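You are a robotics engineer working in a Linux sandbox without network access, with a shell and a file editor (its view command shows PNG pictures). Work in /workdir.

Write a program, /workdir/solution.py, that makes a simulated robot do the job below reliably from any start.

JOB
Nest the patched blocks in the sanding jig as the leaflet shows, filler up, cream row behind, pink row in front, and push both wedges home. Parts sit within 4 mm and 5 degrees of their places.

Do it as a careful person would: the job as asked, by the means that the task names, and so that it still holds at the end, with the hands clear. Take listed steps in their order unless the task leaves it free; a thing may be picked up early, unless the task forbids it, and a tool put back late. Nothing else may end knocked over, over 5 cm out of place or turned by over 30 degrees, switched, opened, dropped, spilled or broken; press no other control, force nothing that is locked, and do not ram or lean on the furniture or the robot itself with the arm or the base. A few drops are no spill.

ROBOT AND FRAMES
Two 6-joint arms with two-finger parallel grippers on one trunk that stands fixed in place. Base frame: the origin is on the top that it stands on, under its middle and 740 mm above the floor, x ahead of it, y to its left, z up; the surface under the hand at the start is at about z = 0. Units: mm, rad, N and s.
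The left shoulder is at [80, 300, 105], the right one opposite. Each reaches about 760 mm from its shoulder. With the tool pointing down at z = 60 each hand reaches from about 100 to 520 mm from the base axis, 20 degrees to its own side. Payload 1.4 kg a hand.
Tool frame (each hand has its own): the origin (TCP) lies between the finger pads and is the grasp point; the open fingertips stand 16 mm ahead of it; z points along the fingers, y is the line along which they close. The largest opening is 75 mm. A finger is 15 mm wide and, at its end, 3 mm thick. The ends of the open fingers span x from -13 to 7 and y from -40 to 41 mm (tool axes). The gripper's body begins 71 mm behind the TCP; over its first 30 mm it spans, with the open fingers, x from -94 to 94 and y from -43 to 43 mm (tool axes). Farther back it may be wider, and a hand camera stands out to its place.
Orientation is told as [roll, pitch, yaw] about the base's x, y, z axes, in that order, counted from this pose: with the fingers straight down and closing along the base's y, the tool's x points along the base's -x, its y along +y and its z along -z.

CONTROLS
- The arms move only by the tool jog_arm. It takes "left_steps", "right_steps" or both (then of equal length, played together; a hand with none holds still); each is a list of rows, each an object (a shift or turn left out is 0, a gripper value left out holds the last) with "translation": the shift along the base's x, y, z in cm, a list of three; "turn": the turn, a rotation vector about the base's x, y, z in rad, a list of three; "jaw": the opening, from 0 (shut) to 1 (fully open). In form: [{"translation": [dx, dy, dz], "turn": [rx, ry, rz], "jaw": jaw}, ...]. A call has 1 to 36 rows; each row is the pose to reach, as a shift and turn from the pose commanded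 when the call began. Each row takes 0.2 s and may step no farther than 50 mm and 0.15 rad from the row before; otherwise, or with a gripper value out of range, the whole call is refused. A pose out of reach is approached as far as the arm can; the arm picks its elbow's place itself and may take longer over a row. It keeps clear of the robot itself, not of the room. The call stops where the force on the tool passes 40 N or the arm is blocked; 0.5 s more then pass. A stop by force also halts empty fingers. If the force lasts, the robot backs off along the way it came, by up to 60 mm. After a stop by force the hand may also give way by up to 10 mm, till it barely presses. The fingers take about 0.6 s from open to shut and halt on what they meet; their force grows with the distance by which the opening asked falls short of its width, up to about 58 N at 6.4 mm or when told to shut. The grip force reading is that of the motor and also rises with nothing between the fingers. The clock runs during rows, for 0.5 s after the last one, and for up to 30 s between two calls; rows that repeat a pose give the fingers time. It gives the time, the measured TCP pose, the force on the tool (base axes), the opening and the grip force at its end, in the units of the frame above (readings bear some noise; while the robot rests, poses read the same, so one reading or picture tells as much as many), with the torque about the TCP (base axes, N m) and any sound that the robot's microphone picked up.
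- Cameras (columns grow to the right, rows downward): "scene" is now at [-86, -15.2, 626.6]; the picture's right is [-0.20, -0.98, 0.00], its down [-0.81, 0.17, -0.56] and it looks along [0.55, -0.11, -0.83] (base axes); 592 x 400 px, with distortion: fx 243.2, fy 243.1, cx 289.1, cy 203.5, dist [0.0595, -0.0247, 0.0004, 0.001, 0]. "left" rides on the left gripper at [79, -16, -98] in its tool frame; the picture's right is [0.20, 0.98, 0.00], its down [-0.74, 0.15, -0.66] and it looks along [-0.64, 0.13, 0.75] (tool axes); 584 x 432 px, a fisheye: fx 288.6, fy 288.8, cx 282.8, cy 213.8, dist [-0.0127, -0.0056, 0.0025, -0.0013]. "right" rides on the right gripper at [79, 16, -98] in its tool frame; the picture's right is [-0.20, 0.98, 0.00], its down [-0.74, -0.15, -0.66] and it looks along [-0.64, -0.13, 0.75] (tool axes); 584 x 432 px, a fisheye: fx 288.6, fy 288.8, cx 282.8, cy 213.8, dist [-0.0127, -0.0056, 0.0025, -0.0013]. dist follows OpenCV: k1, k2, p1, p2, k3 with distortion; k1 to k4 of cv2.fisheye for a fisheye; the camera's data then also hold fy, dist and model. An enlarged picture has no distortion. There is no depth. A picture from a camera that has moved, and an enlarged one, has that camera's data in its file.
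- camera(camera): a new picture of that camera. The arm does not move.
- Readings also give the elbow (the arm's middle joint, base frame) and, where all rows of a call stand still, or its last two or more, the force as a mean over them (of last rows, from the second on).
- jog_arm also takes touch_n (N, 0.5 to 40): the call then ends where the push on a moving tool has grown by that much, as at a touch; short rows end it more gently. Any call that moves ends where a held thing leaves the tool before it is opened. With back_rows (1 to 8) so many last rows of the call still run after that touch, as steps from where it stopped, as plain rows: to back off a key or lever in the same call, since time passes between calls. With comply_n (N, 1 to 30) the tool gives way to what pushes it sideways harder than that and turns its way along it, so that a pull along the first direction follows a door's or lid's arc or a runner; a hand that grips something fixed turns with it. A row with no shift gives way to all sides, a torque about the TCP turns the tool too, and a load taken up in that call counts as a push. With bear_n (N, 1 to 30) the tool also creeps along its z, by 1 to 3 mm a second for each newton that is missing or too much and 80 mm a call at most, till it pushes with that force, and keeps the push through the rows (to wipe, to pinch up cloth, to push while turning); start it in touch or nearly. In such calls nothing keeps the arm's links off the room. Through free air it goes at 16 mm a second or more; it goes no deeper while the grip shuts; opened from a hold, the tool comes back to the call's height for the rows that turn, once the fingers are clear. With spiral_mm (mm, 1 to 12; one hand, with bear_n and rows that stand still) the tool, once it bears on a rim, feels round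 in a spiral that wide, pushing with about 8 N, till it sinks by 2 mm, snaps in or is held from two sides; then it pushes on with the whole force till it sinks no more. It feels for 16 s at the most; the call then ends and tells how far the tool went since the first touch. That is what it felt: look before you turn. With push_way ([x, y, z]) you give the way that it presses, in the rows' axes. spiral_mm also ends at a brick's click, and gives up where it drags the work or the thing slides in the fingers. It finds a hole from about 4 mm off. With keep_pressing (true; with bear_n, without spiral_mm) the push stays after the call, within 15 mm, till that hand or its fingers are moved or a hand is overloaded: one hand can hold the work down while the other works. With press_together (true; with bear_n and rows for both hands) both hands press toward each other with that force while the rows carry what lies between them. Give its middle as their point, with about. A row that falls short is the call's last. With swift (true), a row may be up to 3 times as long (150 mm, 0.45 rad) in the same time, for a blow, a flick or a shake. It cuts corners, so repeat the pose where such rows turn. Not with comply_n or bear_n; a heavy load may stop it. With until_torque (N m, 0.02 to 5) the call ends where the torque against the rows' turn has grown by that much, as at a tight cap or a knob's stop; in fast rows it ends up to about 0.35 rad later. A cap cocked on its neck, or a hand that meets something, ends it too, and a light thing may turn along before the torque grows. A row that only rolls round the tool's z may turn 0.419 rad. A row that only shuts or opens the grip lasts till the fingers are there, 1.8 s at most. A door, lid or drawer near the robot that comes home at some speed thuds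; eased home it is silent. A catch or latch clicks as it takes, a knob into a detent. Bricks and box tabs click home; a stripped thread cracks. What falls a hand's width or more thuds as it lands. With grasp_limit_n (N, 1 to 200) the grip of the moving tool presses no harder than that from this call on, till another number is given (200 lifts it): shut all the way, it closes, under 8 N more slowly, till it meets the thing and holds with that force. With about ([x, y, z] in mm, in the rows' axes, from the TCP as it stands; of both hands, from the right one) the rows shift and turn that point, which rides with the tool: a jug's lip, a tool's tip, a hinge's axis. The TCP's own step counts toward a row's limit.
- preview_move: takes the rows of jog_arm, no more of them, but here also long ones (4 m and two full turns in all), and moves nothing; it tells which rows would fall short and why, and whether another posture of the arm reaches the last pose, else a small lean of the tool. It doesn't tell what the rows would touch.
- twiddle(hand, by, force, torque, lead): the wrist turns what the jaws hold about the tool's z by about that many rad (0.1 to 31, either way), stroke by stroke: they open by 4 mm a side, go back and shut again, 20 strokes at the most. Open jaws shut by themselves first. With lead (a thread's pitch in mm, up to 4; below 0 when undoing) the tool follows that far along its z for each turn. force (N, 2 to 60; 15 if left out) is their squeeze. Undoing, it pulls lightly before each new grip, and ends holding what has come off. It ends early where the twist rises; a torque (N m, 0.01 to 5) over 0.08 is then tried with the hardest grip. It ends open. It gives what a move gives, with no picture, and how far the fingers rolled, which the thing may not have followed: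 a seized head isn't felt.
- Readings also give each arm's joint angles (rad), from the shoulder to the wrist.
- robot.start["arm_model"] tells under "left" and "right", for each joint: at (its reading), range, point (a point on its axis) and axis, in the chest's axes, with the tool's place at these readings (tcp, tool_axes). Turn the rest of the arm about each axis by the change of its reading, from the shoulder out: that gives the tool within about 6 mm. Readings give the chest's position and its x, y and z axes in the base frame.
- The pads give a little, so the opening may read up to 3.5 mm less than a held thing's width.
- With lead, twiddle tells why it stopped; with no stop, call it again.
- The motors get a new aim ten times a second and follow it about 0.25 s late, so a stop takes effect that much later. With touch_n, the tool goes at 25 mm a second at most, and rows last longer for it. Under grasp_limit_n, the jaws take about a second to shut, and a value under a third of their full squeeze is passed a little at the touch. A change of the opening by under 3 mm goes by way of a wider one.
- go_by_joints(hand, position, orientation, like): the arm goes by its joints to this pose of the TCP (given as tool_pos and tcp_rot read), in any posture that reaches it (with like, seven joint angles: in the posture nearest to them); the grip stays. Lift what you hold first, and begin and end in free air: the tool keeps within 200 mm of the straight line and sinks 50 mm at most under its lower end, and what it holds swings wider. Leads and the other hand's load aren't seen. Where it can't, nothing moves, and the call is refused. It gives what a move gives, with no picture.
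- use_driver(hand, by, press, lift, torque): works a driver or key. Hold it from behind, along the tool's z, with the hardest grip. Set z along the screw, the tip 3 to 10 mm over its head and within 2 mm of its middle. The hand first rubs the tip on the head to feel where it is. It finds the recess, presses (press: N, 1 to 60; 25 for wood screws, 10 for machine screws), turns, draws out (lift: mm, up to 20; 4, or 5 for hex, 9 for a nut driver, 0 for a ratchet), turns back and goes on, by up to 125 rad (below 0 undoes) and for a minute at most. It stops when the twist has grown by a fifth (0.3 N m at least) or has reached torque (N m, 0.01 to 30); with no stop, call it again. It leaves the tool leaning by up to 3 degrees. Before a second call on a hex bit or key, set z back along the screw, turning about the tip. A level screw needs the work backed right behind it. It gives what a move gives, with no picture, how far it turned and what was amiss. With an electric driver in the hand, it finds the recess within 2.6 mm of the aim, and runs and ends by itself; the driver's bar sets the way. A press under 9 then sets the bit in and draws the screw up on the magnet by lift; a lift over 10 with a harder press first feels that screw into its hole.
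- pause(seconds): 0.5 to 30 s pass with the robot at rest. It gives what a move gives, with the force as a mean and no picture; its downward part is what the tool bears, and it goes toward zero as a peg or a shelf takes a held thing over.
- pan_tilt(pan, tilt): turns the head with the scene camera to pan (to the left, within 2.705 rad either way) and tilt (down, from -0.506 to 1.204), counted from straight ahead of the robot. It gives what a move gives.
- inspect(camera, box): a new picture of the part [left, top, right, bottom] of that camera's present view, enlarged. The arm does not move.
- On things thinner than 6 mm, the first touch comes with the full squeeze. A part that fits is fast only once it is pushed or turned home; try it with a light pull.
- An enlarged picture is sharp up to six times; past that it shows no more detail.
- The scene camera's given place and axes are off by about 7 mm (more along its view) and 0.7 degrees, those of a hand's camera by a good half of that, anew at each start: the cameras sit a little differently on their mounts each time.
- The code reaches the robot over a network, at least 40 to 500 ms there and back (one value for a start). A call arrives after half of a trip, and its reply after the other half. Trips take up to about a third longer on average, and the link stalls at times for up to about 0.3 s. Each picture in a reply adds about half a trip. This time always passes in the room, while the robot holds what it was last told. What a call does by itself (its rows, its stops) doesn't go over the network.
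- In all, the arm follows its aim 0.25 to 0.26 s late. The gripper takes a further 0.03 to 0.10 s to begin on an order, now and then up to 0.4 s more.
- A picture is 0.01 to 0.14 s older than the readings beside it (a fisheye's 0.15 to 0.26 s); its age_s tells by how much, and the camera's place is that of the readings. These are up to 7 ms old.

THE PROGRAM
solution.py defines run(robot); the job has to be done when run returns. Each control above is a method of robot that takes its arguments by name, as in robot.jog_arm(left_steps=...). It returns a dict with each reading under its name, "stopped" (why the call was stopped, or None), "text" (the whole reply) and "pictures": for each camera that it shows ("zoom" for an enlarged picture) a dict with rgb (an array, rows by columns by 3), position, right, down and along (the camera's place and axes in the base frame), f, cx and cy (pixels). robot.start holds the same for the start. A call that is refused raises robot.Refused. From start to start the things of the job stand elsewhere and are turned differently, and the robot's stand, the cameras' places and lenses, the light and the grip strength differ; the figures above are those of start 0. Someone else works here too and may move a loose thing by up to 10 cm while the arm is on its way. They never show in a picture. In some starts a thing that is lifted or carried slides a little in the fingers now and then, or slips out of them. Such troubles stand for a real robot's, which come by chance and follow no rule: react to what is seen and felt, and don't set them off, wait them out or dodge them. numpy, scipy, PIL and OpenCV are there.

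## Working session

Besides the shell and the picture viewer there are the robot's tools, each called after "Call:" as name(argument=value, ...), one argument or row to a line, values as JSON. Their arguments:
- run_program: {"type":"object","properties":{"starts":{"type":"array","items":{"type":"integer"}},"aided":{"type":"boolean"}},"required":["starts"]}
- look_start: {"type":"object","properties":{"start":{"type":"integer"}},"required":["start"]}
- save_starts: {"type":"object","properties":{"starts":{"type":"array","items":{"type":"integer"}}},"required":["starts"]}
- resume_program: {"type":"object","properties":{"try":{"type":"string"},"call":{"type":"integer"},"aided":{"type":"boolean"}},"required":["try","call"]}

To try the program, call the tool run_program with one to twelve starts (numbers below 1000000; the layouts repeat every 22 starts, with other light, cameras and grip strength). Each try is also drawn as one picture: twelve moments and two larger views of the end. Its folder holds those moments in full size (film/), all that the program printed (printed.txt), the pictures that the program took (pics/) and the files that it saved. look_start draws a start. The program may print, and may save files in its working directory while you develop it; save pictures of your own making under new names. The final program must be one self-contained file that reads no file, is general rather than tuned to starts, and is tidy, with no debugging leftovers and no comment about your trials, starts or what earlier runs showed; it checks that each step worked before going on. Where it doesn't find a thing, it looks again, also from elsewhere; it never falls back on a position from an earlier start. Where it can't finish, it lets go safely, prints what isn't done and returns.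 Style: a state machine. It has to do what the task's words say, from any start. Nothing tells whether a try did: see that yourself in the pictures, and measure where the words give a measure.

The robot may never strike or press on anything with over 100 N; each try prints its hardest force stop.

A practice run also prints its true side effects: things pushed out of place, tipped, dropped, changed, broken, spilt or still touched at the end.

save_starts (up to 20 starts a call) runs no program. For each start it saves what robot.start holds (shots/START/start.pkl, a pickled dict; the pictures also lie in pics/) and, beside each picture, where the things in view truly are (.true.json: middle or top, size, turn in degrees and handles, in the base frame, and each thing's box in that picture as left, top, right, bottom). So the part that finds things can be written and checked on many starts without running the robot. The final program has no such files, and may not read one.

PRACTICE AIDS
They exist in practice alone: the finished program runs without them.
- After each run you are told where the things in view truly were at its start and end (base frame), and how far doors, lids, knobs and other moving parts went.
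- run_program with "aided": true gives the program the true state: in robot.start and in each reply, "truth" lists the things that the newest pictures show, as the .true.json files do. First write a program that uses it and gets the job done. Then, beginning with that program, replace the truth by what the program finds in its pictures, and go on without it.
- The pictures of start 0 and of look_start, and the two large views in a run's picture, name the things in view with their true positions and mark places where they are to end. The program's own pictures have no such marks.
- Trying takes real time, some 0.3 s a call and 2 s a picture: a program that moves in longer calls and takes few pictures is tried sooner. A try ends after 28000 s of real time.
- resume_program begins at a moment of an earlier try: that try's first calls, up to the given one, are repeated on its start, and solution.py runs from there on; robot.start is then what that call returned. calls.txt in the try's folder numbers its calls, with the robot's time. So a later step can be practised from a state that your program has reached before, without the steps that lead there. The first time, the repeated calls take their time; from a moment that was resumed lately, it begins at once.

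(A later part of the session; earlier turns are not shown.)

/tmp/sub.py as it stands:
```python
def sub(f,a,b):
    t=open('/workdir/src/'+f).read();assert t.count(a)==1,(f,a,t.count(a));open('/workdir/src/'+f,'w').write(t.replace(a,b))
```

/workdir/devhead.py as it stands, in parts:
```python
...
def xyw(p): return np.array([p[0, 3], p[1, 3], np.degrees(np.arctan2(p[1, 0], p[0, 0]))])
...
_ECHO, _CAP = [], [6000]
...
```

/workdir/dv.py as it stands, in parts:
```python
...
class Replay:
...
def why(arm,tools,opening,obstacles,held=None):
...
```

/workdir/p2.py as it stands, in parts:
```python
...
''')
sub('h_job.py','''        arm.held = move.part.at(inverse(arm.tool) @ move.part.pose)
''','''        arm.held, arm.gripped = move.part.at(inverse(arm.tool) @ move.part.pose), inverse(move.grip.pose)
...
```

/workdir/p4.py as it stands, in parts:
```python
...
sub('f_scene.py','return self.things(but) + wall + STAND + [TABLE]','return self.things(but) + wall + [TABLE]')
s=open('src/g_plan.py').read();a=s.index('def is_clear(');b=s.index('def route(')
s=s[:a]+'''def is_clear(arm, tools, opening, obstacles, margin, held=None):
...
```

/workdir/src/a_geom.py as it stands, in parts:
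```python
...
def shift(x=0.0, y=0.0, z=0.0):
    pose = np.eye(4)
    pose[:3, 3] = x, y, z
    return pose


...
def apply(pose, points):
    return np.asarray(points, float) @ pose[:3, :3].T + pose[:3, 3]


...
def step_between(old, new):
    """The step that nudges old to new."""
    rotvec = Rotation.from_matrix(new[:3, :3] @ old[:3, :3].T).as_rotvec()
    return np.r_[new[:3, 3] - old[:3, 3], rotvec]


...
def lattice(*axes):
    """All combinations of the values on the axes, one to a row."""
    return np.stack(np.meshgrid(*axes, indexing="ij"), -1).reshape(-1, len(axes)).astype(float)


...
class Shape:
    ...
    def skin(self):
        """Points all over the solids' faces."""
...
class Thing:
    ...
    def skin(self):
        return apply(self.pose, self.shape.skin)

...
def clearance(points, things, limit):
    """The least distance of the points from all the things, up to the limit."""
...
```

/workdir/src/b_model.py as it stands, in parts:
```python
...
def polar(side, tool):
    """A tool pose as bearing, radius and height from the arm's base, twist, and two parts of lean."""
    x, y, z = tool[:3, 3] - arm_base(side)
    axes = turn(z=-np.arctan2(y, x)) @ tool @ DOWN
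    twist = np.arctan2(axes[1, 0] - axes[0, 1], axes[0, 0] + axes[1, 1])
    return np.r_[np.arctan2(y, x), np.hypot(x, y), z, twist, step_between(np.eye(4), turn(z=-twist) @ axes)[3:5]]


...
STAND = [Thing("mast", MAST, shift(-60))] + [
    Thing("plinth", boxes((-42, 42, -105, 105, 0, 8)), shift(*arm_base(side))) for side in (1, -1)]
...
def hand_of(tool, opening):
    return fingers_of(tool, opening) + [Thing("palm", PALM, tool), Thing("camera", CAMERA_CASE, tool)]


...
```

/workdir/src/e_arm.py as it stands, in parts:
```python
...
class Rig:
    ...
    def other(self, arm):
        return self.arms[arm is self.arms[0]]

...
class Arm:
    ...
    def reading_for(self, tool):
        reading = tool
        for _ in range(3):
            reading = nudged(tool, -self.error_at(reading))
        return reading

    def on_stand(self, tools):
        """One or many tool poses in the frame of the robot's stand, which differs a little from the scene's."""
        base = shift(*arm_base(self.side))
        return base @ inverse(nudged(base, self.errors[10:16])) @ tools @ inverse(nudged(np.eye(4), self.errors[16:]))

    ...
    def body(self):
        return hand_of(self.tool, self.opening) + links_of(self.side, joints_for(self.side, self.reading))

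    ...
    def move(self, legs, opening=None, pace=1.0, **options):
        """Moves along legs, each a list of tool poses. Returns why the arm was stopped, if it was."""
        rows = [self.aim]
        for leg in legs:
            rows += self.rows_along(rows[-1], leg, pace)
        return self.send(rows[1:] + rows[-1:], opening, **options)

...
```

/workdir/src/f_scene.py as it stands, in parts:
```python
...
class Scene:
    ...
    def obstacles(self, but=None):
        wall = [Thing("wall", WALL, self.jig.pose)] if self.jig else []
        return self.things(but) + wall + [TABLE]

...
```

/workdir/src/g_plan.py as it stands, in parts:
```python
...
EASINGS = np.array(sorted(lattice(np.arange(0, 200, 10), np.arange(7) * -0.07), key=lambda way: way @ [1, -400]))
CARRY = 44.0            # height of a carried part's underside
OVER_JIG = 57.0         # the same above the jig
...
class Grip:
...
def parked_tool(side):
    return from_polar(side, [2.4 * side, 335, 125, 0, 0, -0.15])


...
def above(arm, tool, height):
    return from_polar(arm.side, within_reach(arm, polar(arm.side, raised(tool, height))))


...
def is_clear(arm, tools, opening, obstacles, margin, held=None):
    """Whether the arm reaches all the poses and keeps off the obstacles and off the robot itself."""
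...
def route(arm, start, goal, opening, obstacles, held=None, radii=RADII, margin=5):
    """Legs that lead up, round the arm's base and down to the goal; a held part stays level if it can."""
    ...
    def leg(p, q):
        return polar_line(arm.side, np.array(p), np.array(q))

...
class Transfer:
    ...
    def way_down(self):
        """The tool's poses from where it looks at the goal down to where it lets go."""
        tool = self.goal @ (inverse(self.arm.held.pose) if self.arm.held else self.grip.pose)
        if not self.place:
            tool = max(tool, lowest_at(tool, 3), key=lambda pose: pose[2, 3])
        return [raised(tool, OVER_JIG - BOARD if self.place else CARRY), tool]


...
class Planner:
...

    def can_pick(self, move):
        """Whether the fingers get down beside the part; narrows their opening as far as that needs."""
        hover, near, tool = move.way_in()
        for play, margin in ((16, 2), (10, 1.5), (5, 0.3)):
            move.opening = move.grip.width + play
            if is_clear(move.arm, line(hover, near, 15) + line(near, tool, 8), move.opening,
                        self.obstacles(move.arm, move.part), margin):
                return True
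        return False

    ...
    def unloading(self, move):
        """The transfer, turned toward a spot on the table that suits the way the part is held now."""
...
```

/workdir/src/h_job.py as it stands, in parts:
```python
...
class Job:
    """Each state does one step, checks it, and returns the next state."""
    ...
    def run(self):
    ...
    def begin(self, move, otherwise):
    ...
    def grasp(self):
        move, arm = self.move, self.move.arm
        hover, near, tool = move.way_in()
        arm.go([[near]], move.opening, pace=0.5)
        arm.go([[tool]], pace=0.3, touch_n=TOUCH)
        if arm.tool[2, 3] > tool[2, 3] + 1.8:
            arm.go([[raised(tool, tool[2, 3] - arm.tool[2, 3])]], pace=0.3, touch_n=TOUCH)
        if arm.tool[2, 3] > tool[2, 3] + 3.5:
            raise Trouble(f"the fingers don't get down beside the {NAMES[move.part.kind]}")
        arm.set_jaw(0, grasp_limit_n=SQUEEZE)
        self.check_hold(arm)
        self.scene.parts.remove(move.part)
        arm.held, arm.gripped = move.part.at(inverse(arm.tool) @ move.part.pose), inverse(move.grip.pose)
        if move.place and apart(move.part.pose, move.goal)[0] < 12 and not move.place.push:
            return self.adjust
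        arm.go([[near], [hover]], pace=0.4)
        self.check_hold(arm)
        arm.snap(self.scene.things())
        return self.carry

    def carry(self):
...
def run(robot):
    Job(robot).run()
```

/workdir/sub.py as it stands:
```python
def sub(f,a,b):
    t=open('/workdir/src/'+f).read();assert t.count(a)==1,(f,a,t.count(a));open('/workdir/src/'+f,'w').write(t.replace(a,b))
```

```bash
cd /workdir; cat dv.py t_rep.py tr.py; python3 tr.py 023_start125 346 366 . 260
```

```text
"""dev helpers"""
import sys,os,json,glob,pickle,time
os.environ['OMP_NUM_THREADS']=os.environ['OPENBLAS_NUM_THREADS']='1'
sys.path.insert(0,os.environ.get('SRC','/workdir/src'))
from PIL import Image
import builtins,devhead
for _n in('trace','U','xyw'):setattr(builtins,_n,getattr(devhead,_n))
devhead._ECHO.append(print)
import importlib
globals().update({k:v for k,v in vars(importlib.import_module(sorted(os.path.basename(f)[:-3] for f in glob.glob('/workdir/src/[a-y]_*.py'))[-1])).items() if k[0]!='_'})
np.set_printoptions(precision=2,suppress=True,linewidth=200)
U=np.array([1,1,1,57.3,57.3,57.3])
def pic(f):
    d=json.load(open(f[:-4]+'.json'));d['rgb']=np.array(Image.open(f).convert('RGB'));return d
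def draw(v,T,others=(),k=1,gamma=0.8):
    im=(255*(v.rgb/255.)**gamma).astype('u1');im[v.masked>0]=im[v.masked>0]//4*3+np.array([0,0,50],'u1')
    im=cv2.resize(im,None,fx=k,fy=k,interpolation=cv2.INTER_CUBIC)
    if T:
        for u in v.project(v.edges(T,others)[0]):
            x,y=np.rint((u+.5)*k-.5).astype(int);im[y,x]=(0,255,0)
    return im
def mont(ims,cols,out='v/a.png',scale=1):
    h=max(i.shape[0] for i in ims);w=max(i.shape[1] for i in ims);R=np.zeros((h*((len(ims)-1)//cols+1),w*cols,3),'u1')
    for k,i in enumerate(ims):R[k//cols*h:k//cols*h+i.shape[0],k%cols*w:k%cols*w+i.shape[1]]=i
    if scale!=1:R=cv2.resize(R,None,fx=scale,fy=scale,interpolation=cv2.INTER_AREA)
    Image.fromarray(R).save(out)
def read_tool(r,h):
    T=shift(*r[h+'_tool_pos']);T[:3,:3]=Rotation.from_euler('xyz',r[h+'_tcp_rot']).as_matrix();return T@DOWN
def robot_things(r):
    T=[]
    for h,s in SIDES.items():
        t=read_tool(r,h);T+=hand_of(t,r[h+'_opening'])+links_of(s,joints_for(s,t))
    return T
def xyw(p): return np.array([p[0,3],p[1,3],yaw_of(p)/DEG])
class End(BaseException): pass
def load_log(run):
    L=pickle.load(open(run+'/log.pkl','rb'));fs=sorted(glob.glob(run+'/pics/*.png'),key=lambda f:int(os.path.basename(f).split('_')[0]))
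    k=len(L[0][2]['pictures'])
    for i,l in enumerate(L):
        for c,p in l[2]['pictures'].items():
            if i==0: p['file']=f'{run}/pics/000_{c}.png'
            else: p['file']=fs[k] if k<len(fs) else None;k+=1
    return L
def with_rgb(r):
    r=dict(r);r['pictures']={c:dict(p,rgb=np.array(Image.open(p['file']).convert('RGB'))) for c,p in r['pictures'].items() if p['file'] and os.path.exists(p['file'])};return r
class Replay:
    class Refused(Exception): pass
    def __init__(s,run,stop=10**9):
        s.L=load_log(run);s.k=0;s.start=with_rgb(s.L[0][2]);s.stop=stop;devhead._LOG[:]=[0]
    def __getattr__(s,name):
        def call(**k):
            if s.k+1>=len(s.L) or s.k+1>s.stop: raise End()
            if s.L[s.k+1][0]!=name: print('DIVERGED at',s.k+1,name,s.L[s.k+1][0]);raise End()
            s.k+=1;devhead._LOG.append(0);r=s.L[s.k][2]
            if 'refused' in r: raise s.Refused(r['refused'])
            return with_rgb(r)
        return call
def truth_of(L):
    d={}
    for l in L:
        for t in l[2].get('truth') or []: d[tuple(t['centre'])]=t
    return [t for t in d.values() if t['name']!='leaflet']
def kind_of(t): return [k for k in SHAPES if k in t['name']][0]
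def why(arm,tools,opening,obstacles,held=None):
    tools=np.asarray(tools);out=['room %.2f'%arm.room(tools).min()]
    if arm.room(tools).min()<=-1: return out
    hand=hand_of(np.eye(4),opening)+([held] if held else [])
    for h in hand:
        for o in obstacles:
            c=clearance(swept(tools,h.skin()),[o],14)
            if c<14: out.append(f'{h.kind}-{o.kind} {c:.1f}')
    for k in (1,2,3):
        P=np.vstack([links_of(arm.side,q)[k].skin() for q in arm.joints(tools)])
        for o in obstacles:
            c=clearance(P,[o],18)
            if c<18: out.append(f'link{k}-{o.kind} {c:.1f}')
    W=np.vstack([h.skin() for h in hand])
    out.append('self %.1f'%min(clearance(apply(t,W),links_of(arm.side,q)[:2],20) for t,q in zip(tools,arm.joints(tools))))
    return out
class R0:
    start=pickle.load(open('/workdir/shots/0/start.pkl','rb'))
    class Refused(Exception):pass
def layout(n):
    L=pickle.load(open(f'/workdir/lay/{n}.pkl','rb'));job=Job(R0);sc=job.scene
    sc.jig=Thing('jig',JIG,L['jig']);sc.leaflet=Thing('leaflet',LEAFLET,L['leaflet']);sc.parts=[Thing(k,SHAPES[k],p) for k,p in L['parts']];return job
"""t_rep.py RUN stop: replays a run through the present sources"""
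from dv import *
r=Replay('runs/'+sys.argv[1],int(sys.argv[2]));devhead._ECHO[:]=[lambda l: print(re.sub(' +',' ',l)[:170]) if re.search(sys.argv[3] if len(sys.argv)>3 else 'PLAN|TROUBLE',l) else None]
job=Job(r)
try: job.run()
except End: print('end at',r.k)
"""tr.py RUN a b [regex] [width]: trace lines of calls a..b"""
import sys,re
a,b=int(sys.argv[2]),int(sys.argv[3]);pat=sys.argv[4] if len(sys.argv)>4 else '.';w=int(sys.argv[5]) if len(sys.argv)>5 else 150;n=0
for l in open(f'/workdir/runs/{sys.argv[1]}/trace.txt'):
    m=re.match(r'\[(\d+)\]',l)
    if m and a<=int(m[1])<=b and re.search(pat,l):
        print(re.sub(r' +',' ',l.rstrip())[:w]);n+=1
        if n>=60: print('...');break
[346] send left 3 48.80 {} None [-0.18 -0.23 -2.12 0.06 0.15 0.27] [2.5, -2.2, -0.8] 49.00
[347] send left 5 None {} None [-0.4 -0.15 -0.93 -0.01 0. -0.11] [-2.0, 0.8, -0.2] 49.00
[347] STATE verify
[348] locate left 0.94 367.62 [ 0.28 -0.45 -0.01 0.16 -0.01 -0.04] exp [0.94 0.95 0.64] left [0.61 0.46 0.31 0.13 0.15 0.07]
[348] track bar [-47.25 0.16 -89.73] [-0.08 0.28 -0.04] 0.95 22.00
[348] track cream [-18.02 123.6 90.02] [ 0.55 -0.38 0.06] 1.00 98.20
[348] STATE choose
[348] PLAN None approach right cream [-316.94 -297.79 101.73] [-175. -280. 90.] 51.80 [ 1.42 377.4 31.45 -0.43 0. -0.09] [ 1.04 331.79 31.45 -0.25 -0. -0.09]
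[348] STATE approach
[349] send left 36 49.00 {} None [-1.02 -2.09 0.76 0.01 0.19 -0.41] [-0.6, -2.1, -1.5] 49.00
[350] send left 19 49.00 {} None [-0.3 -0.36 -0.61 0.22 -0.1 -0.42] [2.7, -1.7, -1.2] 49.00
[351] send right 36 51.80 {} None [-1.43 -0.87 -0.38 0.24 0.12 0.22] [-1.1, -0.6, -1.3] 52.00
[352] send right 9 51.80 {} None [-1.1 -0.19 1.56 0.09 0.22 0.37] [-0.8, 0.9, 0.4] 52.00
[353] locate right 0.63 500.80 [22.82 1.8 1.56 2.89 1.45 2.15] exp [13.28 10.64 5.54] left [0.47 0.58 1.03 0.17 0.14 0.13]
[353] track cream [-316.37 -300.21 104.24] [-1.31 -2.11 2.52] 0.71 117.15
[354] send right 5 None {} None [-0.08 0.34 0.56 0.21 0.38 0.1 ] [0.4, 1.0, 0.4] 52.00
[355] locate right 0.94 482.49 [24.95 5.2 -0.98 0.31 0.57 -0.81] exp [13.24 10.59 5.42] left [0.33 0.42 0.56 0.12 0.08 0.08]
[355] track cream [-317.04 -297.86 101.76] [ 1.18 2.13 -2.48] 1.00 106.55
[355] STATE grasp
[356] send right 3 51.80 {} None [-0. -0.47 0.03 -0.37 -0.05 -0.06] [-0.1, 3.0, 1.2] 52.00
[357] send right 6 None {'touch_n': 12.0} None [ 0.92 -0.61 1.33 -0.15 -0.12 -0.06] [-1.0, -0.5, 0.8] 52.00
[358] send right 3 0 {'grasp_limit_n': 40.0} None [-0.08 -0.41 1.53 -0.15 -0.12 0.06] [-0.3, 1.7, 3.5] 35.30
[359] send right 9 None {} None [-0.62 -0.04 -1.27 -0.28 -0.11 0.28] [0.4, -0.1, -2.2] 35.30
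[360] held 0.94 [ 0.2 -0.47 -0.27 0.38 0.81 -0.19] [-0.07 -0.22 1.28 0.2 0.75 -0.11]
[360] STATE carry
[360] TROUBLE the right arm has no free way
[360] STATE recover
[361] send right 7 None {} None [ 0.11 -0.05 -1.19 0.06 0.1 0.07] [0.2, -0.4, -1.6] 35.30
[361] TROUBLE there is no spot to set the part down
[361] STATE recover
[361] TROUBLE there is no spot to set the part down
[361] STATE recover
[361] TROUBLE there is no spot to set the part down
[361] STATE recover
[361] TROUBLE there is no spot to set the part down
[361] STATE recover
[361] TROUBLE there is no spot to set the part down
[361] STATE recover
[361] TROUBLE there is no spot to set the part down
[361] STATE recover
[361] TROUBLE there is no spot to set the part down
[361] STATE recover
[361] TROUBLE there is no spot to set the part down
[361] STATE recover
[361] TROUBLE there is no spot to set the part down
[361] STATE recover
[361] TROUBLE there is no spot to set the part down
[361] STATE recover
[361] TROUBLE there is no spot to set the part down
[361] STATE recover
[361] TROUBLE there is no spot to set the part down
[361] STATE let_go
[362] send left 2 None {} None [-0.1 -0.7 -0.4 -0.04 -0.04 0.11] [-0.4, 1.2, 1.2] 49.00
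[363] send right 10 None {'touch_n': 12.0} None [-0.42 -0.19 1.96 -0.13 0.01 -0.29] [0.4, -1.0, -0.2] 35.30
[364] send right 3 45.30 {} None [ 0.08 -0.69 1.86 -0.13 0.01 -0.35] [0.3, 0.5, 1.0] 45.20
[365] send right 8 None {} None [ 0.23 0.2 -2.2 -0.13 0.01 0.17] [-0.4, 0.3, -0.8] 45.20
[365] STATE report
```

```bash
cd /workdir; cat src/e_arm.py
```

```text
from d_find import *


# ---------------------------------------------------------------- the arms

class Trouble(Exception):
    """A step did not come out as planned."""


ROW_MM, ROW_RAD, ROW_BEND, ROWS = 45.0, 0.13, 0.3, 36     # a row's most shift, turn and bend of the elbow
FREE_LAG = np.array([3, 3, 5, DEG, DEG, DEG])   # a free hand rests nearer than this to its commanded pose

# What makes the true tool pose differ from the read one, as means and spreads: joint offsets,
# give under the hand's weight, the base against the scene, the tool against the wrist.
ERROR_MEAN = np.r_[np.zeros(6), -0.004, -0.001, -0.009, -0.02, np.zeros(12)]
ERROR_SPREAD = np.r_[0.01, 0.01, 0.008, 0.02, 0.035, 0.03, 0.002, 0.003, 0.004, 0.004,
                     9, 9, 2, 0.3 * DEG, DEG, DEG, 1, 1, 2, 0.3 * DEG, 0.3 * DEG, DEG]
FIRST_DOUBT = np.diag(ERROR_SPREAD ** 2)
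PLAY = spread(0.9, 0.6, 0.2, 0.2)

# How a part slides between the pads, about them and in the tool's axes: a little, and at the most.
PADS = np.array([0, 0, TIP - 4])
SLIDE = {shape: np.diag(np.square([mm, 0.5, mm, 0.7 * DEG, 1.2 * mm * DEG, 0.7 * DEG]))
         for shape, mm in ((BLOCK, 5), (WEDGE, 5), (BAR, 1.5))}
SLIDES = lattice(np.arange(-16, 17, 2), [0], np.arange(-16, 17, 2), [0], np.arange(-24, 25, 2) * DEG, [0])


def error_slopes(side, reading):
    """How each of those errors nudges the tool."""
    q = joints_for(side, reading)
    frames = arm_frames(side, np.where(np.isnan(q), [0, 1.2, CRANK, 0.5, np.pi / 2, 0], q))
    point, axes = reading[:3, 3], reading[:3, :3]
    hinges = [frame[:3, k] * sign for frame, k, sign in zip(frames, (2, 1, 1, 1, 0, 2), (-side, 1, 1, 1, side, side))]
    joints = np.array([np.r_[np.cross(hinge, point - frame[:3, 3]), hinge] for hinge, frame in zip(hinges, frames)]).T
    load = (lever(axes @ [-25, 0, -95]) @ joints)[2, 1:5] / [300, 300, 100, 100]
    return np.hstack([joints, joints[:, 1:5] * load, lever(point - arm_base(side)), np.kron(np.eye(2), axes)])


class Rig:
    """The robot's calls; every reply brings both arms up to date."""

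    def __init__(self, robot):
        self.robot = robot
        self.arms = [Arm(self, name, robot.start) for name in SIDES]

    def call(self, control, **arguments):
        try:
            reply = getattr(self.robot, control)(**arguments)
        except self.robot.Refused as refusal:
            raise Trouble(f"{control} was refused: {refusal}") from refusal
        if "left_tool_pos" in reply:
            for arm in self.arms:
                arm.note(reply)
        return reply

    def view(self, camera, box=None):
        if box is None:
            return View(self.call("camera", camera=camera)["pictures"][camera])
        return View(self.call("inspect", camera=camera, box=[int(edge) for edge in box])["pictures"]["zoom"])

    def other(self, arm):
        return self.arms[arm is self.arms[0]]

    def bodies(self):
        return [thing for arm in self.arms for thing in arm.body()]


class Arm:
    """One arm. Its poses are true ones, as far as its camera has shown how its readings err."""

    def __init__(self, rig, name, start):
        self.rig, self.name, self.side = rig, name, SIDES[name]
        self.note(start)
        self.aim = self.reading
        self.mount = None
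        self.errors, self.doubt = ERROR_MEAN, FIRST_DOUBT
        self.local_error = np.zeros(6)
        self.held = None    # the part between the fingers, posed in the tool's frame
        self.gripped = None     # that pose as the grip was planned
        self.askew = False  # whether the camera has failed to show that part
        self.barred = []    # tool poses at which the robot would not go on
        self.shunned = []   # tool poses at which a step failed

    def note(self, reply):
        self.reading = shift(*reply[self.name + "_tool_pos"])
        self.reading[:3, :3] = Rotation.from_euler("xyz", reply[self.name + "_tcp_rot"]).as_matrix() @ DOWN[:3, :3]
        self.opening = reply[self.name + "_opening"]

    def error_at(self, reading):
        return error_slopes(self.side, reading) @ self.errors + self.local_error

    @property
    def tool(self):
        return nudged(self.reading, self.error_at(self.reading))

    @property
    def load(self):
        """The held part, where it is now."""
        return self.held.at(self.tool @ self.held.pose)

    def lead(self, most):
        """How far the command is ahead of the soft arm, cut to so many mm."""
        return at_most(self.aim[:3, 3] - self.reading[:3, 3], most)

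    def reading_for(self, tool):
        reading = tool
        for _ in range(3):
            reading = nudged(tool, -self.error_at(reading))
        return reading

    def on_stand(self, tools):
        """One or many tool poses in the frame of the robot's stand, which differs a little from the scene's."""
        base = shift(*arm_base(self.side))
        return base @ inverse(nudged(base, self.errors[10:16])) @ tools @ inverse(nudged(np.eye(4), self.errors[16:]))

    def joints(self, tools):
        return joints_for(self.side, self.on_stand(tools))

    def room(self, tools):
        q = self.joints(np.asarray(tools))
        return np.minimum(room_in(q), room_in(q - self.errors[:6]))

    def body(self):
        return hand_of(self.tool, self.opening) + links_of(self.side, joints_for(self.side, self.reading))

    # ------------------------------------------------------------ moving

    def rows_along(self, start, path, pace):
        """Readings one row apart along the path, setting off and arriving gently."""
        poses = [start] + [self.reading_for(tool) for tool in path]
        steps = [step_between(a, b) for a, b in zip(poses, poses[1:])]
        bends = np.abs(np.diff(np.nan_to_num(joints_for(self.side, poses)[:, 2], nan=CRANK)))
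        lengths = [max(np.linalg.norm(step[:3]) / ROW_MM, np.linalg.norm(step[3:]) / ROW_RAD, bend / ROW_BEND) / pace
                   + 1e-6 for step, bend in zip(steps, bends)]
        marks = np.r_[0, np.cumsum(lengths)]
        count = int(marks[-1] + 1.5) + (2 if marks[-1] > 1 else 0)
        speeds = np.minimum(1, np.minimum(np.arange(count) + 1, np.arange(count, 0, -1) - 0.3) / 2.5)
        rows = []
        for mark in np.cumsum(speeds) / speeds.sum() * marks[-1]:
            k = min(np.searchsorted(marks, mark) - 1, len(steps) - 1)
            rows.append(nudged(poses[k], steps[k] * (mark - marks[k]) / lengths[k]))
        return rows

    def send(self, rows, opening=None, **options):
        """Plays rows of readings. Returns why the arm was stopped, if it was."""
        while rows:
            now, rows = rows[:ROWS], rows[ROWS:]
            steps = [step_between(self.aim, row) for row in now]
            jaw = {} if opening is None else {"jaw": float(np.clip(opening / WIDEST, 0, 1))}
            steps = [{"translation": (step[:3] / 10).tolist(), "turn": step[3:].tolist(), **jaw} for step in steps]
            reply = self.rig.call("jog_arm", **{self.name + "_steps": steps}, **options)
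            trace("send", self.name, len(now), opening, options, reply["stopped"] and reply["stopped"][:60], step_between(now[-1], self.reading) * U, reply[self.name + "_wrist_force"], self.opening)  #dev
            if "out of reach" in reply["text"]:
                self.aim = self.reading
                self.barred.append(self.tool)
                raise Trouble(f"the {self.name} arm doesn't reach")
            if reply["stopped"]:
                self.aim = self.aim_after(reply["stopped"], [self.aim] + now)
                return reply["stopped"]
            self.aim = now[-1]
        return None

    def aim_after(self, stop, rows):
        """The commanded pose after a stop: the reading, put on the line of the row if that is told and near."""
        told = re.search(r"row (\d+).*row's line", stop)
        if not told:
            return self.reading
        start, end = rows[int(told[1]) - 1], rows[int(told[1])]
        way, ahead = (end - start)[:3, 3], (end - self.reading)[:3, 3]
        aside = ahead - way * (ahead @ way) / (way @ way + 1e-9)
        return shift(*aside) @ self.reading if way @ way > 1e-4 and np.linalg.norm(aside) < 4.5 else self.reading

    def move(self, legs, opening=None, pace=1.0, **options):
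        """Moves along legs, each a list of tool poses. Returns why the arm was stopped, if it was."""
        rows = [self.aim]
        for leg in legs:
            rows += self.rows_along(rows[-1], leg, pace)
        return self.send(rows[1:] + rows[-1:], opening, **options)

    def go(self, legs, opening=None, pace=1.0, **options):
        """A move that should meet nothing."""
        stopped = self.move(legs, opening, pace, **options)
        if stopped:
            raise Trouble(f"the {self.name} arm was stopped: {stopped}")
        lag = step_between(self.aim, self.reading)
        if "touch_n" not in options:
            self.aim = nudged(self.aim, lag - np.clip(lag, -FREE_LAG, FREE_LAG))
        if np.linalg.norm(lag[:3]) > 14:
            raise Trouble(f"the {self.name} arm is held back")

    def set_jaw(self, opening, **options):
        return self.send([self.aim] * 3, opening, **options)

    def relax(self, opening):
        """Opens the fingers, and takes back a sideways lead that would make the freed hand jump."""
        return self.send([shift(*(self.lead(2) - self.lead(30))[:2]) @ self.aim] * 3, opening)

    # ------------------------------------------------------------ the hand's camera

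    def find_mount(self):
        """Finds how the camera really sits from where it shows the fingers. Ends with them open."""
        views, fingers = [], []
        for opening in (30, WIDEST):
            self.set_jaw(opening)
            views.append(self.rig.view(self.name))
            fingers.append(fingers_of(np.eye(4), self.opening))
        views[0].pose = told = inverse(self.reading) @ views[-1].told
        trials = np.pad(lattice(*[np.arange(-12, 12.1, 1.5)] * 3), ((0, 0), (0, 3)))
        fits = []
        for step in best_steps(views[0], fingers[0], [], np.zeros(3), trials, 3, outline_only=True):
            views[0].pose = nudged(told, -step)
            fit_camera(views, fingers, [], spread(4, 4, 0.3, 0.3), prior=told, outline_only=True)
            shares = [agreement([view], own, outline_only=True)[0] for view, own in zip(views, fingers)]
            fits.append((np.mean(shares), views[0].pose))
        share, self.mount = max(fits, key=lambda fit: fit[0])
        trace("mount", self.name, share, step_between(told, self.mount) * U)  #dev
        return share > 0.5

    def snap(self, things):
        """A picture from the hand's camera, without the hand and what it holds, whose pose is brought up to date."""
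        view = self.rig.view(self.name)
        view.pose = self.mount
        view.mask_out(hand_of(np.eye(4), self.opening)[:3], 4)
        if self.held:
            self.fit_held(view, [thing.at(inverse(self.tool) @ thing.pose) for thing in things])
            view.mask_out([self.held], 4)
        view.pose = self.tool @ self.mount
        return view

    def fit_held(self, view, others):
        """Refits the held part, starting from a pose that is square between the pads."""
        slid = step_between(self.gripped, self.held.pose) * [1, 0, 1, 0, 1, 0]
        square = self.held.at(nudged(self.gripped, slid))
        to_part = lever(square.pose[:3, 3] - PADS)
        covariance = to_part @ SLIDE[square.shape.upright] @ to_part.T
        fitted, share, _ = refit([view], square, others, covariance, SLIDES @ to_part.T, 10, 2)
        fitted, share, _ = refit([view], fitted, others, covariance, SLIDES @ to_part.T / 2.5, 5)
        trace("held", share, step_between(self.held.pose, fitted.pose) * U, step_between(self.gripped, fitted.pose) * U)  #dev
        self.askew = share < 0.6
        if self.askew:
            raise Trouble(f"the {self.name} hand's camera doesn't show the part in the fingers")
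        if fitted.shape is BAR:     # its ends are out of this camera's sight, so it keeps its place lengthwise
            fitted.pose = fitted.pose @ shift((inverse(fitted.pose) @ self.held.pose)[0, 3])
        self.held.pose = fitted.pose

    def locate(self, view, things, others, least):
        """Poses the hand's view among the things, and learns from it. Returns whether enough of them shows and fits.

        Where they don't fit, it doubts all that it has learnt and searches more widely.
        """
        slopes = error_slopes(self.side, self.reading)
        tool = nudged(self.reading, slopes @ self.errors)
        prior = tool @ self.mount
        to_camera = lever(prior[:3, 3] - tool[:3, 3])

        def fit(doubt):
            expected = slopes @ doubt @ slopes.T + PLAY
            return *find_camera(view, things, others, prior, to_camera @ expected @ to_camera.T), doubt, expected

        best = fit(self.doubt)
        if best[0] < 0.7 and best[1] > 120:
            wide = fit(FIRST_DOUBT)
            best = wide if wide[0] > max(0.8, best[0] + 0.2) else best
        share, shown, view.pose, left, doubt, expected = best
        found = step_between(tool, view.pose @ inverse(self.mount))
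        trace("locate", self.name, share, shown, found * U, "exp", np.sqrt(np.diag(expected))[:3], "left", np.sqrt(np.diag(left)) * U)  #dev
        if share < 0.5 or shown < least:
            view.pose = self.tool @ self.mount
            return False
        to_tool = np.linalg.inv(to_camera)
        gain = doubt @ slopes.T @ np.linalg.inv(expected) * (share > 0.75)
        self.errors = self.errors + gain @ found
        self.doubt = doubt - gain @ (expected - to_tool @ left @ to_tool.T / 2) @ gain.T
        self.local_error = found - slopes @ gain @ found
        return True
```

```bash
cd /workdir; cat > t_noway.py <<'E'
"""t_noway.py RUN stop: replay and pickle job state"""
from dv import *
r=Replay('runs/'+sys.argv[1],int(sys.argv[2]));devhead._ECHO[:]=[]
job=Job(r)
try: job.run()
except End: print('end at',r.k)
job.rig.robot=None
sys.setrecursionlimit(10000)
for arm in job.rig.arms:
    t=arm.tool
    print(arm.name,polar(arm.side,t),'on stand',step_between(t,arm.on_stand(t))*U,'reading',step_between(t,arm.reading)*U)
    if arm.held:
        obs=job.scene.obstacles()+job.rig.other(arm).body()
        W=np.vstack([h.skin() for h in hand_of(np.eye(4),arm.opening)])
        for h in (0,18,45,100,180):
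            u=above(arm,t,h)
            print(h,why(arm,[u],arm.opening,obs+STAND,arm.held),clearance(apply(arm.on_stand(u),W),STAND,30),clearance(apply(u,W),STAND,30))
        u=job.move.way_down()[0];print('goal',why(arm,[u],arm.opening,obs+STAND,arm.held),clearance(apply(arm.on_stand(u),W),STAND,30))
E
time python3 t_noway.py 023_start125 360
```

```text
trouble: the wedge didn't follow the fingers
trouble: the right arm has no free way
end at 360
left [  2.4  335.27 124.4   -0.01  -0.    -0.15] on stand [-16.08  -1.5    3.05  -0.14   0.65   0.21] reading [-11.24  -9.4    6.2   -2.33   0.69   3.29]
right [  1.43 377.3   74.19  -0.43  -0.    -0.08] on stand [-21.75  -3.74   0.76   0.02  -0.74   0.94] reading [-25.05  -5.03   2.81  -0.01  -0.53   0.82]
0 ['room 0.36', 'self 20.0'] -5.044202956246451 17.126984497257567
18 ['room 0.29', 'self 20.0'] -5.2643412422367675 17.126984497257567
45 ['room 0.18', 'self 20.0'] -5.594548671222228 17.126984497257567
100 ['room 0.14', 'self 20.0'] -7.967578647757861 14.988340169523156
180 ['room 0.07', 'camera-mast 12.4', 'self 20.0'] -10.929437714443026 12.362771826227728
goal ['room 0.45', 'self 20.0'] 30
real	1m13.288s
user	1m12.309s
sys	0m0.900s
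```

```bash
cd /workdir; cat > ed.py <<'E'
from sub import sub
sub('g_plan.py','''CARRY = 44.0 ''','''SIDESTEPS = sorted(lattice(np.arange(-40, 41, 10), np.arange(-40, 41, 10), [0, 30]), key=np.linalg.norm)
CARRY = 44.0 ''')
sub('g_plan.py','''    def can_pick(self, move):''','''    def sidestep(self, arm):
        """For a lifted hand that has no way on from where it is, the leg to the nearest pose that has one."""
        obstacles, here = self.obstacles(arm), arm.tool

        def has_way(tool, margin):
            return is_clear(arm, [tool], arm.opening, obstacles, margin, arm.held) and route(
                arm, tool, parked_tool(arm.side), arm.opening, obstacles, arm.held, margin=margin)

        tools = () if has_way(here, 0) else (shift(*step) @ here for step in SIDESTEPS)
        return next(([tool] for tool in tools if has_way(tool, 5)), None)

    def can_pick(self, move):''')
sub('h_job.py','''pace=0.4)
            if arm.held:
                state = self.begin(''','''pace=0.4)
            if leg := self.planner.sidestep(arm):
                arm.move([leg], pace=0.4)
            if arm.held:
                state = self.begin(''')
E
python3 ed.py; cat >> t_noway.py <<'E'
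        t0=time.time();leg=job.planner.sidestep(arm);print('sidestep',leg and step_between(t,leg[0]),time.time()-t0)
        if leg:
            arm.reading=arm.aim=arm.reading_for(leg[0]);t0=time.time();m=job.planner.unloading(job.move);print(m and xyw(m.goal),time.time()-t0)
E
python3 t_noway.py 023_start125 361
```

```text
trouble: the wedge didn't follow the fingers
trouble: the right arm has no free way
end at 361
left [  2.4  335.27 124.4   -0.01  -0.    -0.15] on stand [-16.08  -1.5    3.05  -0.14   0.65   0.21] reading [-11.24  -9.4    6.2   -2.33   0.69   3.29]
right [  1.43 377.24 113.    -0.43  -0.    -0.08] on stand [-22.22  -3.76   0.76   0.02  -0.74   0.94] reading [-25.55  -5.26   2.8   -0.01  -0.53   0.82]
0 ['room 0.21', 'self 20.0'] -5.142163527025929 17.49922737462518
18 ['room 0.13', 'self 20.0'] -5.362301813016231 17.49922737462518
45 ['room 0.12', 'self 20.0'] -6.584810097359124 16.387330635109365
100 ['room 0.07', 'self 20.0'] -8.827737039650927 14.38082747535681
180 ['room -1.00'] -7.34354638692902 17.49922737462518
goal ['room 0.45', 'self 20.0'] 30
sidestep [20.  0.  0.  0.  0.  0.] 0.36652517318725586
[155.34 111.49  45.11] 0.5200445652008057
```

```bash
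cd /workdir; cat src/f_scene.py
```

```text
from e_arm import *


# ---------------------------------------------------------------- what lies where

PINKISH, FILLER_SHADE = 0.035, 0.22     # in tones: a pink top is redder than this, and filler darker than its top
HELD_BAR = np.diag(np.square([3, 0.6, 2, 0.3 * DEG, 2 * DEG, 0.25 * DEG]))     # the doubt in its pose, in its own axes

# How near its place a part has to be (mm, rad): as it is laid in, once the rows are pushed together, and in the end.
LAID, READY, HOME = (6.5, 8 * DEG), (3.3, 4 * DEG), (3.9, 4.8 * DEG)


class Scene:
    """The jig, the leaflet and the parts, as last seen."""

    def __init__(self, rig):
        self.rig = rig
        self.jig = self.leaflet = None
        self.parts, self.misfits = [], []   # misfits lie near their places, but not near enough
        self.changed = False                # whether a part has gone from where it lay since the last survey
        self.lost = []                      # such parts and dropped ones, where they last were
        self.camera_error, self.whole = np.eye(4), None     # how the head's camera really sits; its last full view
        self.cells = self.unseen = None     # spots on the bench, and how much each is worth a look

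    def things(self, but=None):
        return [thing for thing in [self.jig, self.leaflet] + self.parts if thing and thing is not but]

    def obstacles(self, but=None):
        wall = [Thing("wall", WALL, self.jig.pose)] if self.jig else []
        return self.things(but) + wall + [TABLE]

    def bench(self):
        return Area(self.jig.pose, (-520, 230), (-600, 600))

    def board(self):
        return Area(self.jig.pose, (-260, 80), (-260, 260))

    def missing(self, shape):
        kinds = [kind for kind in COUNTS if SHAPES[kind] is shape]
        return sum(COUNTS[kind] for kind in kinds) - sum(part.shape.upright is shape for part in self.parts)

    # ------------------------------------------------------------ the head's camera

    def head_view(self, box=None):
        view = self.rig.view("scene", box)
        view.pose = view.told @ self.camera_error
        view.mask_out(self.rig.bodies(), 1)
        return view

    def close_up(self, pose, solid):
        """An enlarged picture that holds the solid at that pose."""
        pixels = self.whole.project(apply(pose, solid.reshape(-1, 3)))
        size = np.array(self.whole.rgb.shape[1::-1])
        half = size * np.clip((np.ptp(pixels, axis=0) / size).max() * 1.06, 1 / 6, 1) / 2
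        middle = np.clip((pixels.min(0) + pixels.max(0)) / 2, half, size - half)
        return self.head_view([*(middle - half), *(middle + half)])

    def tiles(self, whole):
        """Enlarged pictures that cover the bench."""
        pixels = whole.project(self.bench().grid(20, 20)).reshape(-1, 2)
        pixels = pixels[whole.usable(pixels)]
        size = np.array(whole.rgb.shape[1::-1]) / 2.8
        low, high = pixels.min(0), pixels.max(0)
        counts = np.ceil((high - low - 6) / (size - 6)).astype(int)
        corners = lattice(*[np.linspace(a, max(a, b - s), n) for a, b, s, n in zip(low, high, size, counts)])
        views = []
        for corner in corners:
            inside = ((pixels >= corner) & (pixels <= corner + size)).all(1)
            if inside.sum() > 15:
                views.append(self.head_view([*corner, *np.minimum(corner + size, whole.rgb.shape[1::-1])]))
                pixels = pixels[~inside]
        return views

    def find_jig(self, whole):
        """Finds the jig, and from its known size how the head's camera really sits."""
        note_table_tone(whole, Area(np.eye(4), (0, 550), (-450, 450)), [])
        for pose in candidates([whole], JIG, Area(np.eye(4), (50, 800), (-650, 650)), 0, 3, pitch=4.0):
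            jig = Thing("jig", JIG, pose)
            fit_thing([whole], jig, [], spread(5, 0.001, 0.001, 2), (3, 2, 2))
            view = self.close_up(jig.pose, JIG.corners)
            share, _, view.pose, _ = find_camera(view, [jig], [], view.told, spread(7, 8, 0.7, 0.7), enough=0.97)
            trace("jig", xyw(jig.pose), share, step_between(view.told, view.pose) * U)  #dev
            if share > 0.8:
                self.jig, self.camera_error = jig, inverse(view.told) @ view.pose
                whole.pose = whole.told @ self.camera_error
                return True
        return False

    def find_leaflet(self, whole):
        fits = []
        for y in (-140, -70, 0, 70, 140):
            leaflet = Thing("leaflet", LEAFLET, self.jig.pose @ shift(130, y))
            trials = lattice(np.arange(-60, 61, 5), np.arange(-50, 51, 5), [0], [0], [0], np.arange(-14, 15) * DEG)
            trials[:, :2] = trials[:, :2] @ self.jig.pose[:2, :2].T
            step = best_steps(whole, [leaflet], [], leaflet.pose[:3, 3], trials, blur=1)[0]
            leaflet.pose = nudged(leaflet.pose, step)
            fit_thing([whole], leaflet, [], spread(10, 0.001, 0.001, 3), (5, 4, 3, 2, 2))
            fits.append((agreement([whole], [leaflet])[0], leaflet))
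        share, leaflet = max(fits, key=lambda fit: fit[0])
        trace("leaflet", xyw(inverse(self.jig.pose) @ leaflet.pose), [round(f[0], 2) for f in fits])  #dev
        if share > 0.5:
            self.leaflet = leaflet

    # ------------------------------------------------------------ the parts

    def name(self, views, part):
        """Gives the part its kind by the tone of its top, if that shows and suits its shape."""
        tones, filler = (tones_at(views, apply(part.pose, points), self.things(but=part))
                         for points in (top_face(part.shape, 3)[2], apply(FILLER, lattice([-2, 2], [-1, 1], [0]))))
        if len(tones) < 6 or likeness(tones, part.shape).mean() < 0.4:
            return
        if part.shape is BLOCK: trace("filler", len(filler) and float(np.median(tones[:, 2]) - np.median(filler[:, 2])))  #dev
        if part.shape is BLOCK and len(filler) and np.median(tones[:, 2]) - np.median(filler[:, 2]) < FILLER_SHADE:
            return
        part.redness = np.median(tones[:, 0])
        part.kind = {BAR: "bar", WEDGE: "wedge", BLOCK: "pink" if part.redness > PINKISH else "cream"}[part.shape]

    def sort_blocks(self):
        """With all blocks in sight and falling into two halves by tone, the redder half is pink."""
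        blocks = sorted((part for part in self.parts if part.shape is BLOCK), key=lambda part: part.redness)
        steps = np.diff([block.redness for block in blocks])
        if len(blocks) == COUNTS["cream"] + COUNTS["pink"] and steps.argmax() == COUNTS["cream"] - 1:
            for k, block in enumerate(blocks):
                block.kind = "cream" if k < COUNTS["cream"] else "pink"
            trace("redness", np.array([block.redness for block in blocks]))  #dev

    def overlaps(self, part):
        return clearance(np.vstack([part.skin(), apply(part.pose, part.shape.inside)]), self.things(but=part), 1) < -4

    def floor_at(self, pose):
        return BOARD if self.jig.gap(np.r_[pose[:2, 3], 1]) < 0 else 0.0

    def fit_lying(self, views, part):
        """Fits a part that lies flat. Returns the share of its edges borne out and the weight of all."""
        others = self.things(but=part)
        part.pose = refit(views, part, others)[0].pose
        if part.shape is BAR:
            slid = [part.at(part.pose @ shift(x)) for x in np.arange(-120, 121, 4)]
            part.pose = max(slid, key=lambda bar: np.prod(agreement(views, [bar], others))).pose
            fit_thing(views, part, others, LYING)
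        return agreement(views, [part], others)

    def find_parts(self, views, area, floor=0.0):
        """Looks in the views for the parts that are missing."""
        for shape in (BAR, WEDGE, BLOCK):
            if not self.missing(shape):
                continue
            found, poses = [], candidates(views, shape, area, floor, 18 if shape is BLOCK else 6)
            for pose in poses + [self.jig.pose @ place.pose for place in PLACES if SHAPES[place.kind] is shape]:
                part = Thing(None, shape, pose)
                own = in_sight(views, part)
                if own and self.floor_at(pose) == floor and not self.overlaps(part):
                    found.append((*self.fit_lying(own, part), part, own))
            for share, shown, part, own in sorted(found, key=lambda fit: -fit[0] ** 4 * fit[1]):
                if share > 0.8 and shown > 30 and self.missing(shape) and not self.overlaps(part):
                    self.name(own, part)
                    if part.kind:
                        self.parts.append(part)
                if share > 0.6 and (part.kind or not self.overlaps(part)): trace("part", part.kind, xyw(self.on_jig(part)), floor, share, shown)  #dev
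        self.sort_blocks()

    def find_fallen(self, views, lost):
        """Looks round where a part was lost whether it has come to lie on another face."""
        shape, blanked = lost.shape.upright, [view.without(self.parts) for view in views]
        for spot in patches(blanked, shape, Area(shift(*lost.pose[:2, 3]), (-170, 170), (-170, 170)), 3):
            near = guesses(blanked, [shape, *OVERTURNED[shape]], shift(*spot, self.floor_at(shift(*spot))), 14)
            fits = [refit(own, part, self.things()) for part in near if (own := in_sight(views, part))]
            fits = [(merit(share, shown), part) for part, share, shown in fits
                    if share > 0.8 and shown > 30 and not self.overlaps(part)]
            for m, part in fits: trace("fallen", [shape, *OVERTURNED[shape]].index(part.shape), step_between(np.eye(4), self.on_jig(part)) * U, m)  #dev
            if fits:
                part = max(fits, key=lambda fit: fit[0])[1]
                if part.shape.is_upright:
                    self.name(in_sight(views, part), part)
                else:
                    part.kind = lost.kind
                if part.kind:
                    self.parts.append(part)
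                    return

    def find_lost(self, views):
        for lost in self.lost[:-4:-1]:
            if self.missing(lost.shape.upright) and lost.shape is not BAR:
                self.find_fallen(views, lost)
        self.lost = [lost for lost in self.lost if self.missing(lost.shape.upright)]

    def track(self, views, part):
        """Refits a known part. Returns whether the views show it there, or None if they show too little."""
        own = in_sight(views, part)
        if not own:
            return None
        trial, share, shown = refit(own, part, self.things(but=part))
        trace("track", part.kind, xyw(self.on_jig(trial)), xyw(trial.pose) - xyw(part.pose), share, shown)  #dev
        if shown < (18 if share > 0.88 else 30):
            return None
        found = bool(share > 0.6 and self.jig.gap(apply(trial.pose, trial.shape.rim) + [0, 0, 2]).min() > -1.8)
        if found:
            part.pose = trial.pose
        return found

    def confirm(self, views, part):
        """Refits a part, afresh from its place if it has one, and forgets it if the views deny it."""
        found = self.track(views, part)
        for place in PLACES:
            if found is False and self.sits(part, place):
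                twin = part.at(self.jig.pose @ place.pose)
                self.parts.remove(part)
                found = self.track(views, twin)
                self.parts.append(part)
                part.pose = twin.pose
        if found is False:
            self.forget(part)

    def forget(self, part):
        self.parts.remove(part)
        self.lost.append(part)
        self.changed = True

    def lose(self, arm):
        """Notes where the held part has left the hand."""
        self.lost.append(arm.load)
        arm.held = None

    def put_down(self, part):
        self.parts.append(part)
        self.misfits = [other for other in self.misfits if other is not part]

    def survey(self):
        """Brings everything up to date with the head's camera. Returns whether the jig is in sight."""
        whole = self.whole = self.head_view()
        if not self.jig and not self.find_jig(whole):
            return False
        if not self.leaflet:
            self.find_leaflet(whole)
        views = self.tiles(whole)
        for view in views:
            note_table_tone(view, self.bench(), self.things())
        for part in list(self.parts):
            self.confirm(views, part)
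        self.changed = False
        self.find_parts(views, self.bench())
        self.find_parts(views, self.board(), BOARD)
        self.find_lost(views)
        self.cells = self.bench().grid(25, 15).reshape(-1, 3)
        seen = np.any([view.usable(view.project(self.cells)) for view in views], axis=0)
        self.unseen = np.where(seen, 0.03, 1.0) * (np.abs(apply(inverse(self.jig.pose), self.cells)[:, 1]) < 540)
        for lost in self.lost:
            self.unseen += np.linalg.norm((self.cells - lost.pose[:3, 3])[:, :2], axis=1) < 100
        return True

    def overlooks(self, poses):
        """Whether the head's camera sees all round each of the poses while the arms are parked."""
        points = swept(poses, lattice([-60, 0, 60], [-60, 0, 60], [20]))
        return self.whole.usable(self.whole.project(points)).reshape(len(poses), -1).all(1)

    def inspect(self):
        """Refits the parts in the jig in enlarged pictures, and notes those that sit too loosely."""
        views = [self.close_up(self.jig.pose, prism(box(-165, 25, y - 105, y + 105), 0, FENCE)) for y in (-95, 95)]
        for part in [part for part in self.parts if not self.is_loose(part)]:
            self.confirm(views, part)
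        self.misfits, within = [], HOME if any(map(self.occupant, WEDGES)) else READY
        self.misfits = [part for place in PLACES
                        if not place.push and (part := self.occupant(place)) and not self.sits(part, place, within)]

    def look(self, arm, sure=True, moved=None):
        """Takes a picture with the hand's camera, finds the hand from it, and checks the parts near by.

        A part that may have moved serves to find the hand only if the other things leave its place in doubt.
        """
        view = arm.snap(self.things())
        robot = self.rig.other(arm).body() + arm.body()[4:6]
        marks = [self.jig] + [part for part in self.parts if part is not moved]
        tries = [(marks, 100), (marks + [moved], 25)] if moved else [(marks, 25)]
        located = any(arm.locate(view, things, self.things() + robot, least) for things, least in tries)
        if sure and not located:
            raise Trouble(f"the {arm.name} hand's camera doesn't show what was expected")
        view.mask_out(robot)
        for part in [part for part in self.parts if located and part is not moved]:
            if apart(part.pose, arm.tool)[0] < 90 + part.shape.radius:
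                if not self.is_loose(part):
                    self.track([view], part)
                else:
                    share, shown = agreement([view], [part], self.things())
                    self.changed |= bool(share < 0.4 and shown > 50)
        if sure and arm.held and arm.held.shape is BAR:
            self.look_at_ends(arm)
        return view

    def look_at_ends(self, arm):
        """Refits a held bar with the head's camera, which tells far better how it lies lengthwise."""
        bar = arm.load
        views = [self.close_up(bar.pose, prism(box(x - 50, x + 50, -30, 30), 0, 20)) for x in (-140, 140)]
        axes = np.kron(np.eye(2), bar.pose[:3, :3])
        covariance = axes @ HELD_BAR @ axes.T
        fitted, share, shown = refit(views, bar, self.things(), covariance, draws(4 * covariance, 8000), 4)
        trace("ends", share, shown, step_between(self.on_jig(bar), self.on_jig(fitted)) * U)  #dev
        if share > 0.7 and shown > 20:
            arm.held.pose = inverse(arm.tool) @ fitted.pose @ shift(lengthwise_miss(views, fitted, self.things()))
        elif shown > 60:
            raise Trouble("the head's camera doesn't show the bar in the fingers")

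    def look_for_parts(self, arm):
        view = self.look(arm, sure=False)
        ahead = view.pose[:3, 3] + 200 * view.pose[:3, 2]
        area = Area(shift(*ahead[:2]), (-240, 240), (-240, 240))
        note_table_tone(view, area, self.things())
        for floor in (0.0, BOARD):
            self.find_parts([view], area, floor)
        self.find_lost([view])

    # ------------------------------------------------------------ parts and places

    def on_jig(self, part):
        return inverse(self.jig.pose) @ part.pose

    def is_loose(self, part):
        return bool(part.pose[2, 3] < BOARD / 2)

    def miss(self, part, pose):
        """The step from a pose in the jig's frame to the part, in that frame."""
        turns = (0, np.pi) if part.shape is BAR else (0,)
        steps = [step_between(pose @ turn(z=angle), self.on_jig(part)) for angle in turns]
        return min(steps, key=lambda step: np.linalg.norm(step[3:]))

    def sits(self, part, place, within=LAID):
        if part.kind != place.kind or not part.shape.is_upright or part in self.misfits:
            return False
        off, turned = np.linalg.norm(self.miss(part, place.pose).reshape(2, 3), axis=1)
        return off < within[0] and turned < within[1] and off + turned * part.shape.radius < 10

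    def occupant(self, place):
        return next((part for part in self.parts if self.sits(part, place)), None)

    def is_home(self, place):
        return any(self.sits(part, place, HOME) for part in self.parts)

    def spare(self):
        """The parts that are in no place."""
        return [part for part in self.parts if not any(self.sits(part, place) for place in PLACES)]

    def is_lined_up(self, part, place):
        """Whether the part lies on the board where a push takes it to the place."""
        if not place.push or part.kind != place.kind or not part.shape.is_upright or self.is_loose(part):
            return False
        miss, way = self.miss(part, place.pose), np.r_[place.push, 0]
        along = miss[:3] @ way
        before, across, turned = {BAR: (20, 5, 5 * DEG), WEDGE: (85, 14, 12 * DEG)}[part.shape]
        return -before < along < 6 and np.linalg.norm(miss[:3] - along * way) < across and abs(miss[5]) < turned
```

```bash
cd /workdir; grep -h TROUBLE runs/02[123]_start*/trace.txt | sed 's/^\[[0-9]*\] //' | cut -c1-90 | sort | uniq -c | sort -rn; for r in runs/02[23]_start*; do echo $r $(grep -c TROUBLE $r/trace.txt) $(wc -l < $r/calls.txt); done
```

```text
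     20 TROUBLE no part in sight can be brought to be the pink block 4 from the left
     12 TROUBLE there is no spot to set the part down
      6 TROUBLE the pink block didn't follow the fingers
      5 TROUBLE the wedge is not where it was
      4 TROUBLE the right arm doesn't reach
      4 TROUBLE the left arm was stopped: stopped in row 9 (left hand): the held thing left the to
      4 TROUBLE the cream block is not where it was
      3 TROUBLE the wedge didn't follow the fingers
      3 TROUBLE the right arm was stopped: stopped in row 8 (right hand): the held thing left the 
      2 TROUBLE the right arm was stopped: stopped in row 9 (right hand): the held thing left the 
      2 TROUBLE the right arm has no free way
      2 TROUBLE the pink block is not where it was
      2 TROUBLE the left arm was stopped: stopped in row 8 (left hand): the held thing left the to
      2 TROUBLE the left arm doesn't reach
      2 TROUBLE the hand doesn't get over the cream block
      2 TROUBLE the front bar doesn't go in
      2 TROUBLE the bar is not where it was
      1 TROUBLE the right arm was stopped: stopped in row 24 (right hand): the held thing left the
      1 TROUBLE the middle bar doesn't go in
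      1 TROUBLE the left arm was stopped: stopped in row 18 (left hand): the held thing left the t
      1 TROUBLE the left arm is held back
      1 TROUBLE the left arm has no free way
runs/022_start104 0 622
runs/022_start126 2 747
runs/022_start24 1 355
runs/022_start27 1 418
runs/022_start43 1 370
runs/022_start47 1 424
runs/022_start52 1 361
runs/022_start56 0 326
runs/022_start57 1 374
runs/022_start81 11 646
runs/022_start82 3 741
runs/022_start85 1 600
runs/023_start103 5 778
runs/023_start107 1 584
runs/023_start125 14 365
runs/023_start148 2 701
runs/023_start28 0 361
runs/023_start29 0 350
runs/023_start31 0 391
runs/023_start36 0 370
runs/023_start39 0 352
runs/023_start44 4 458
runs/023_start45 0 421
runs/023_start48 0 345
```

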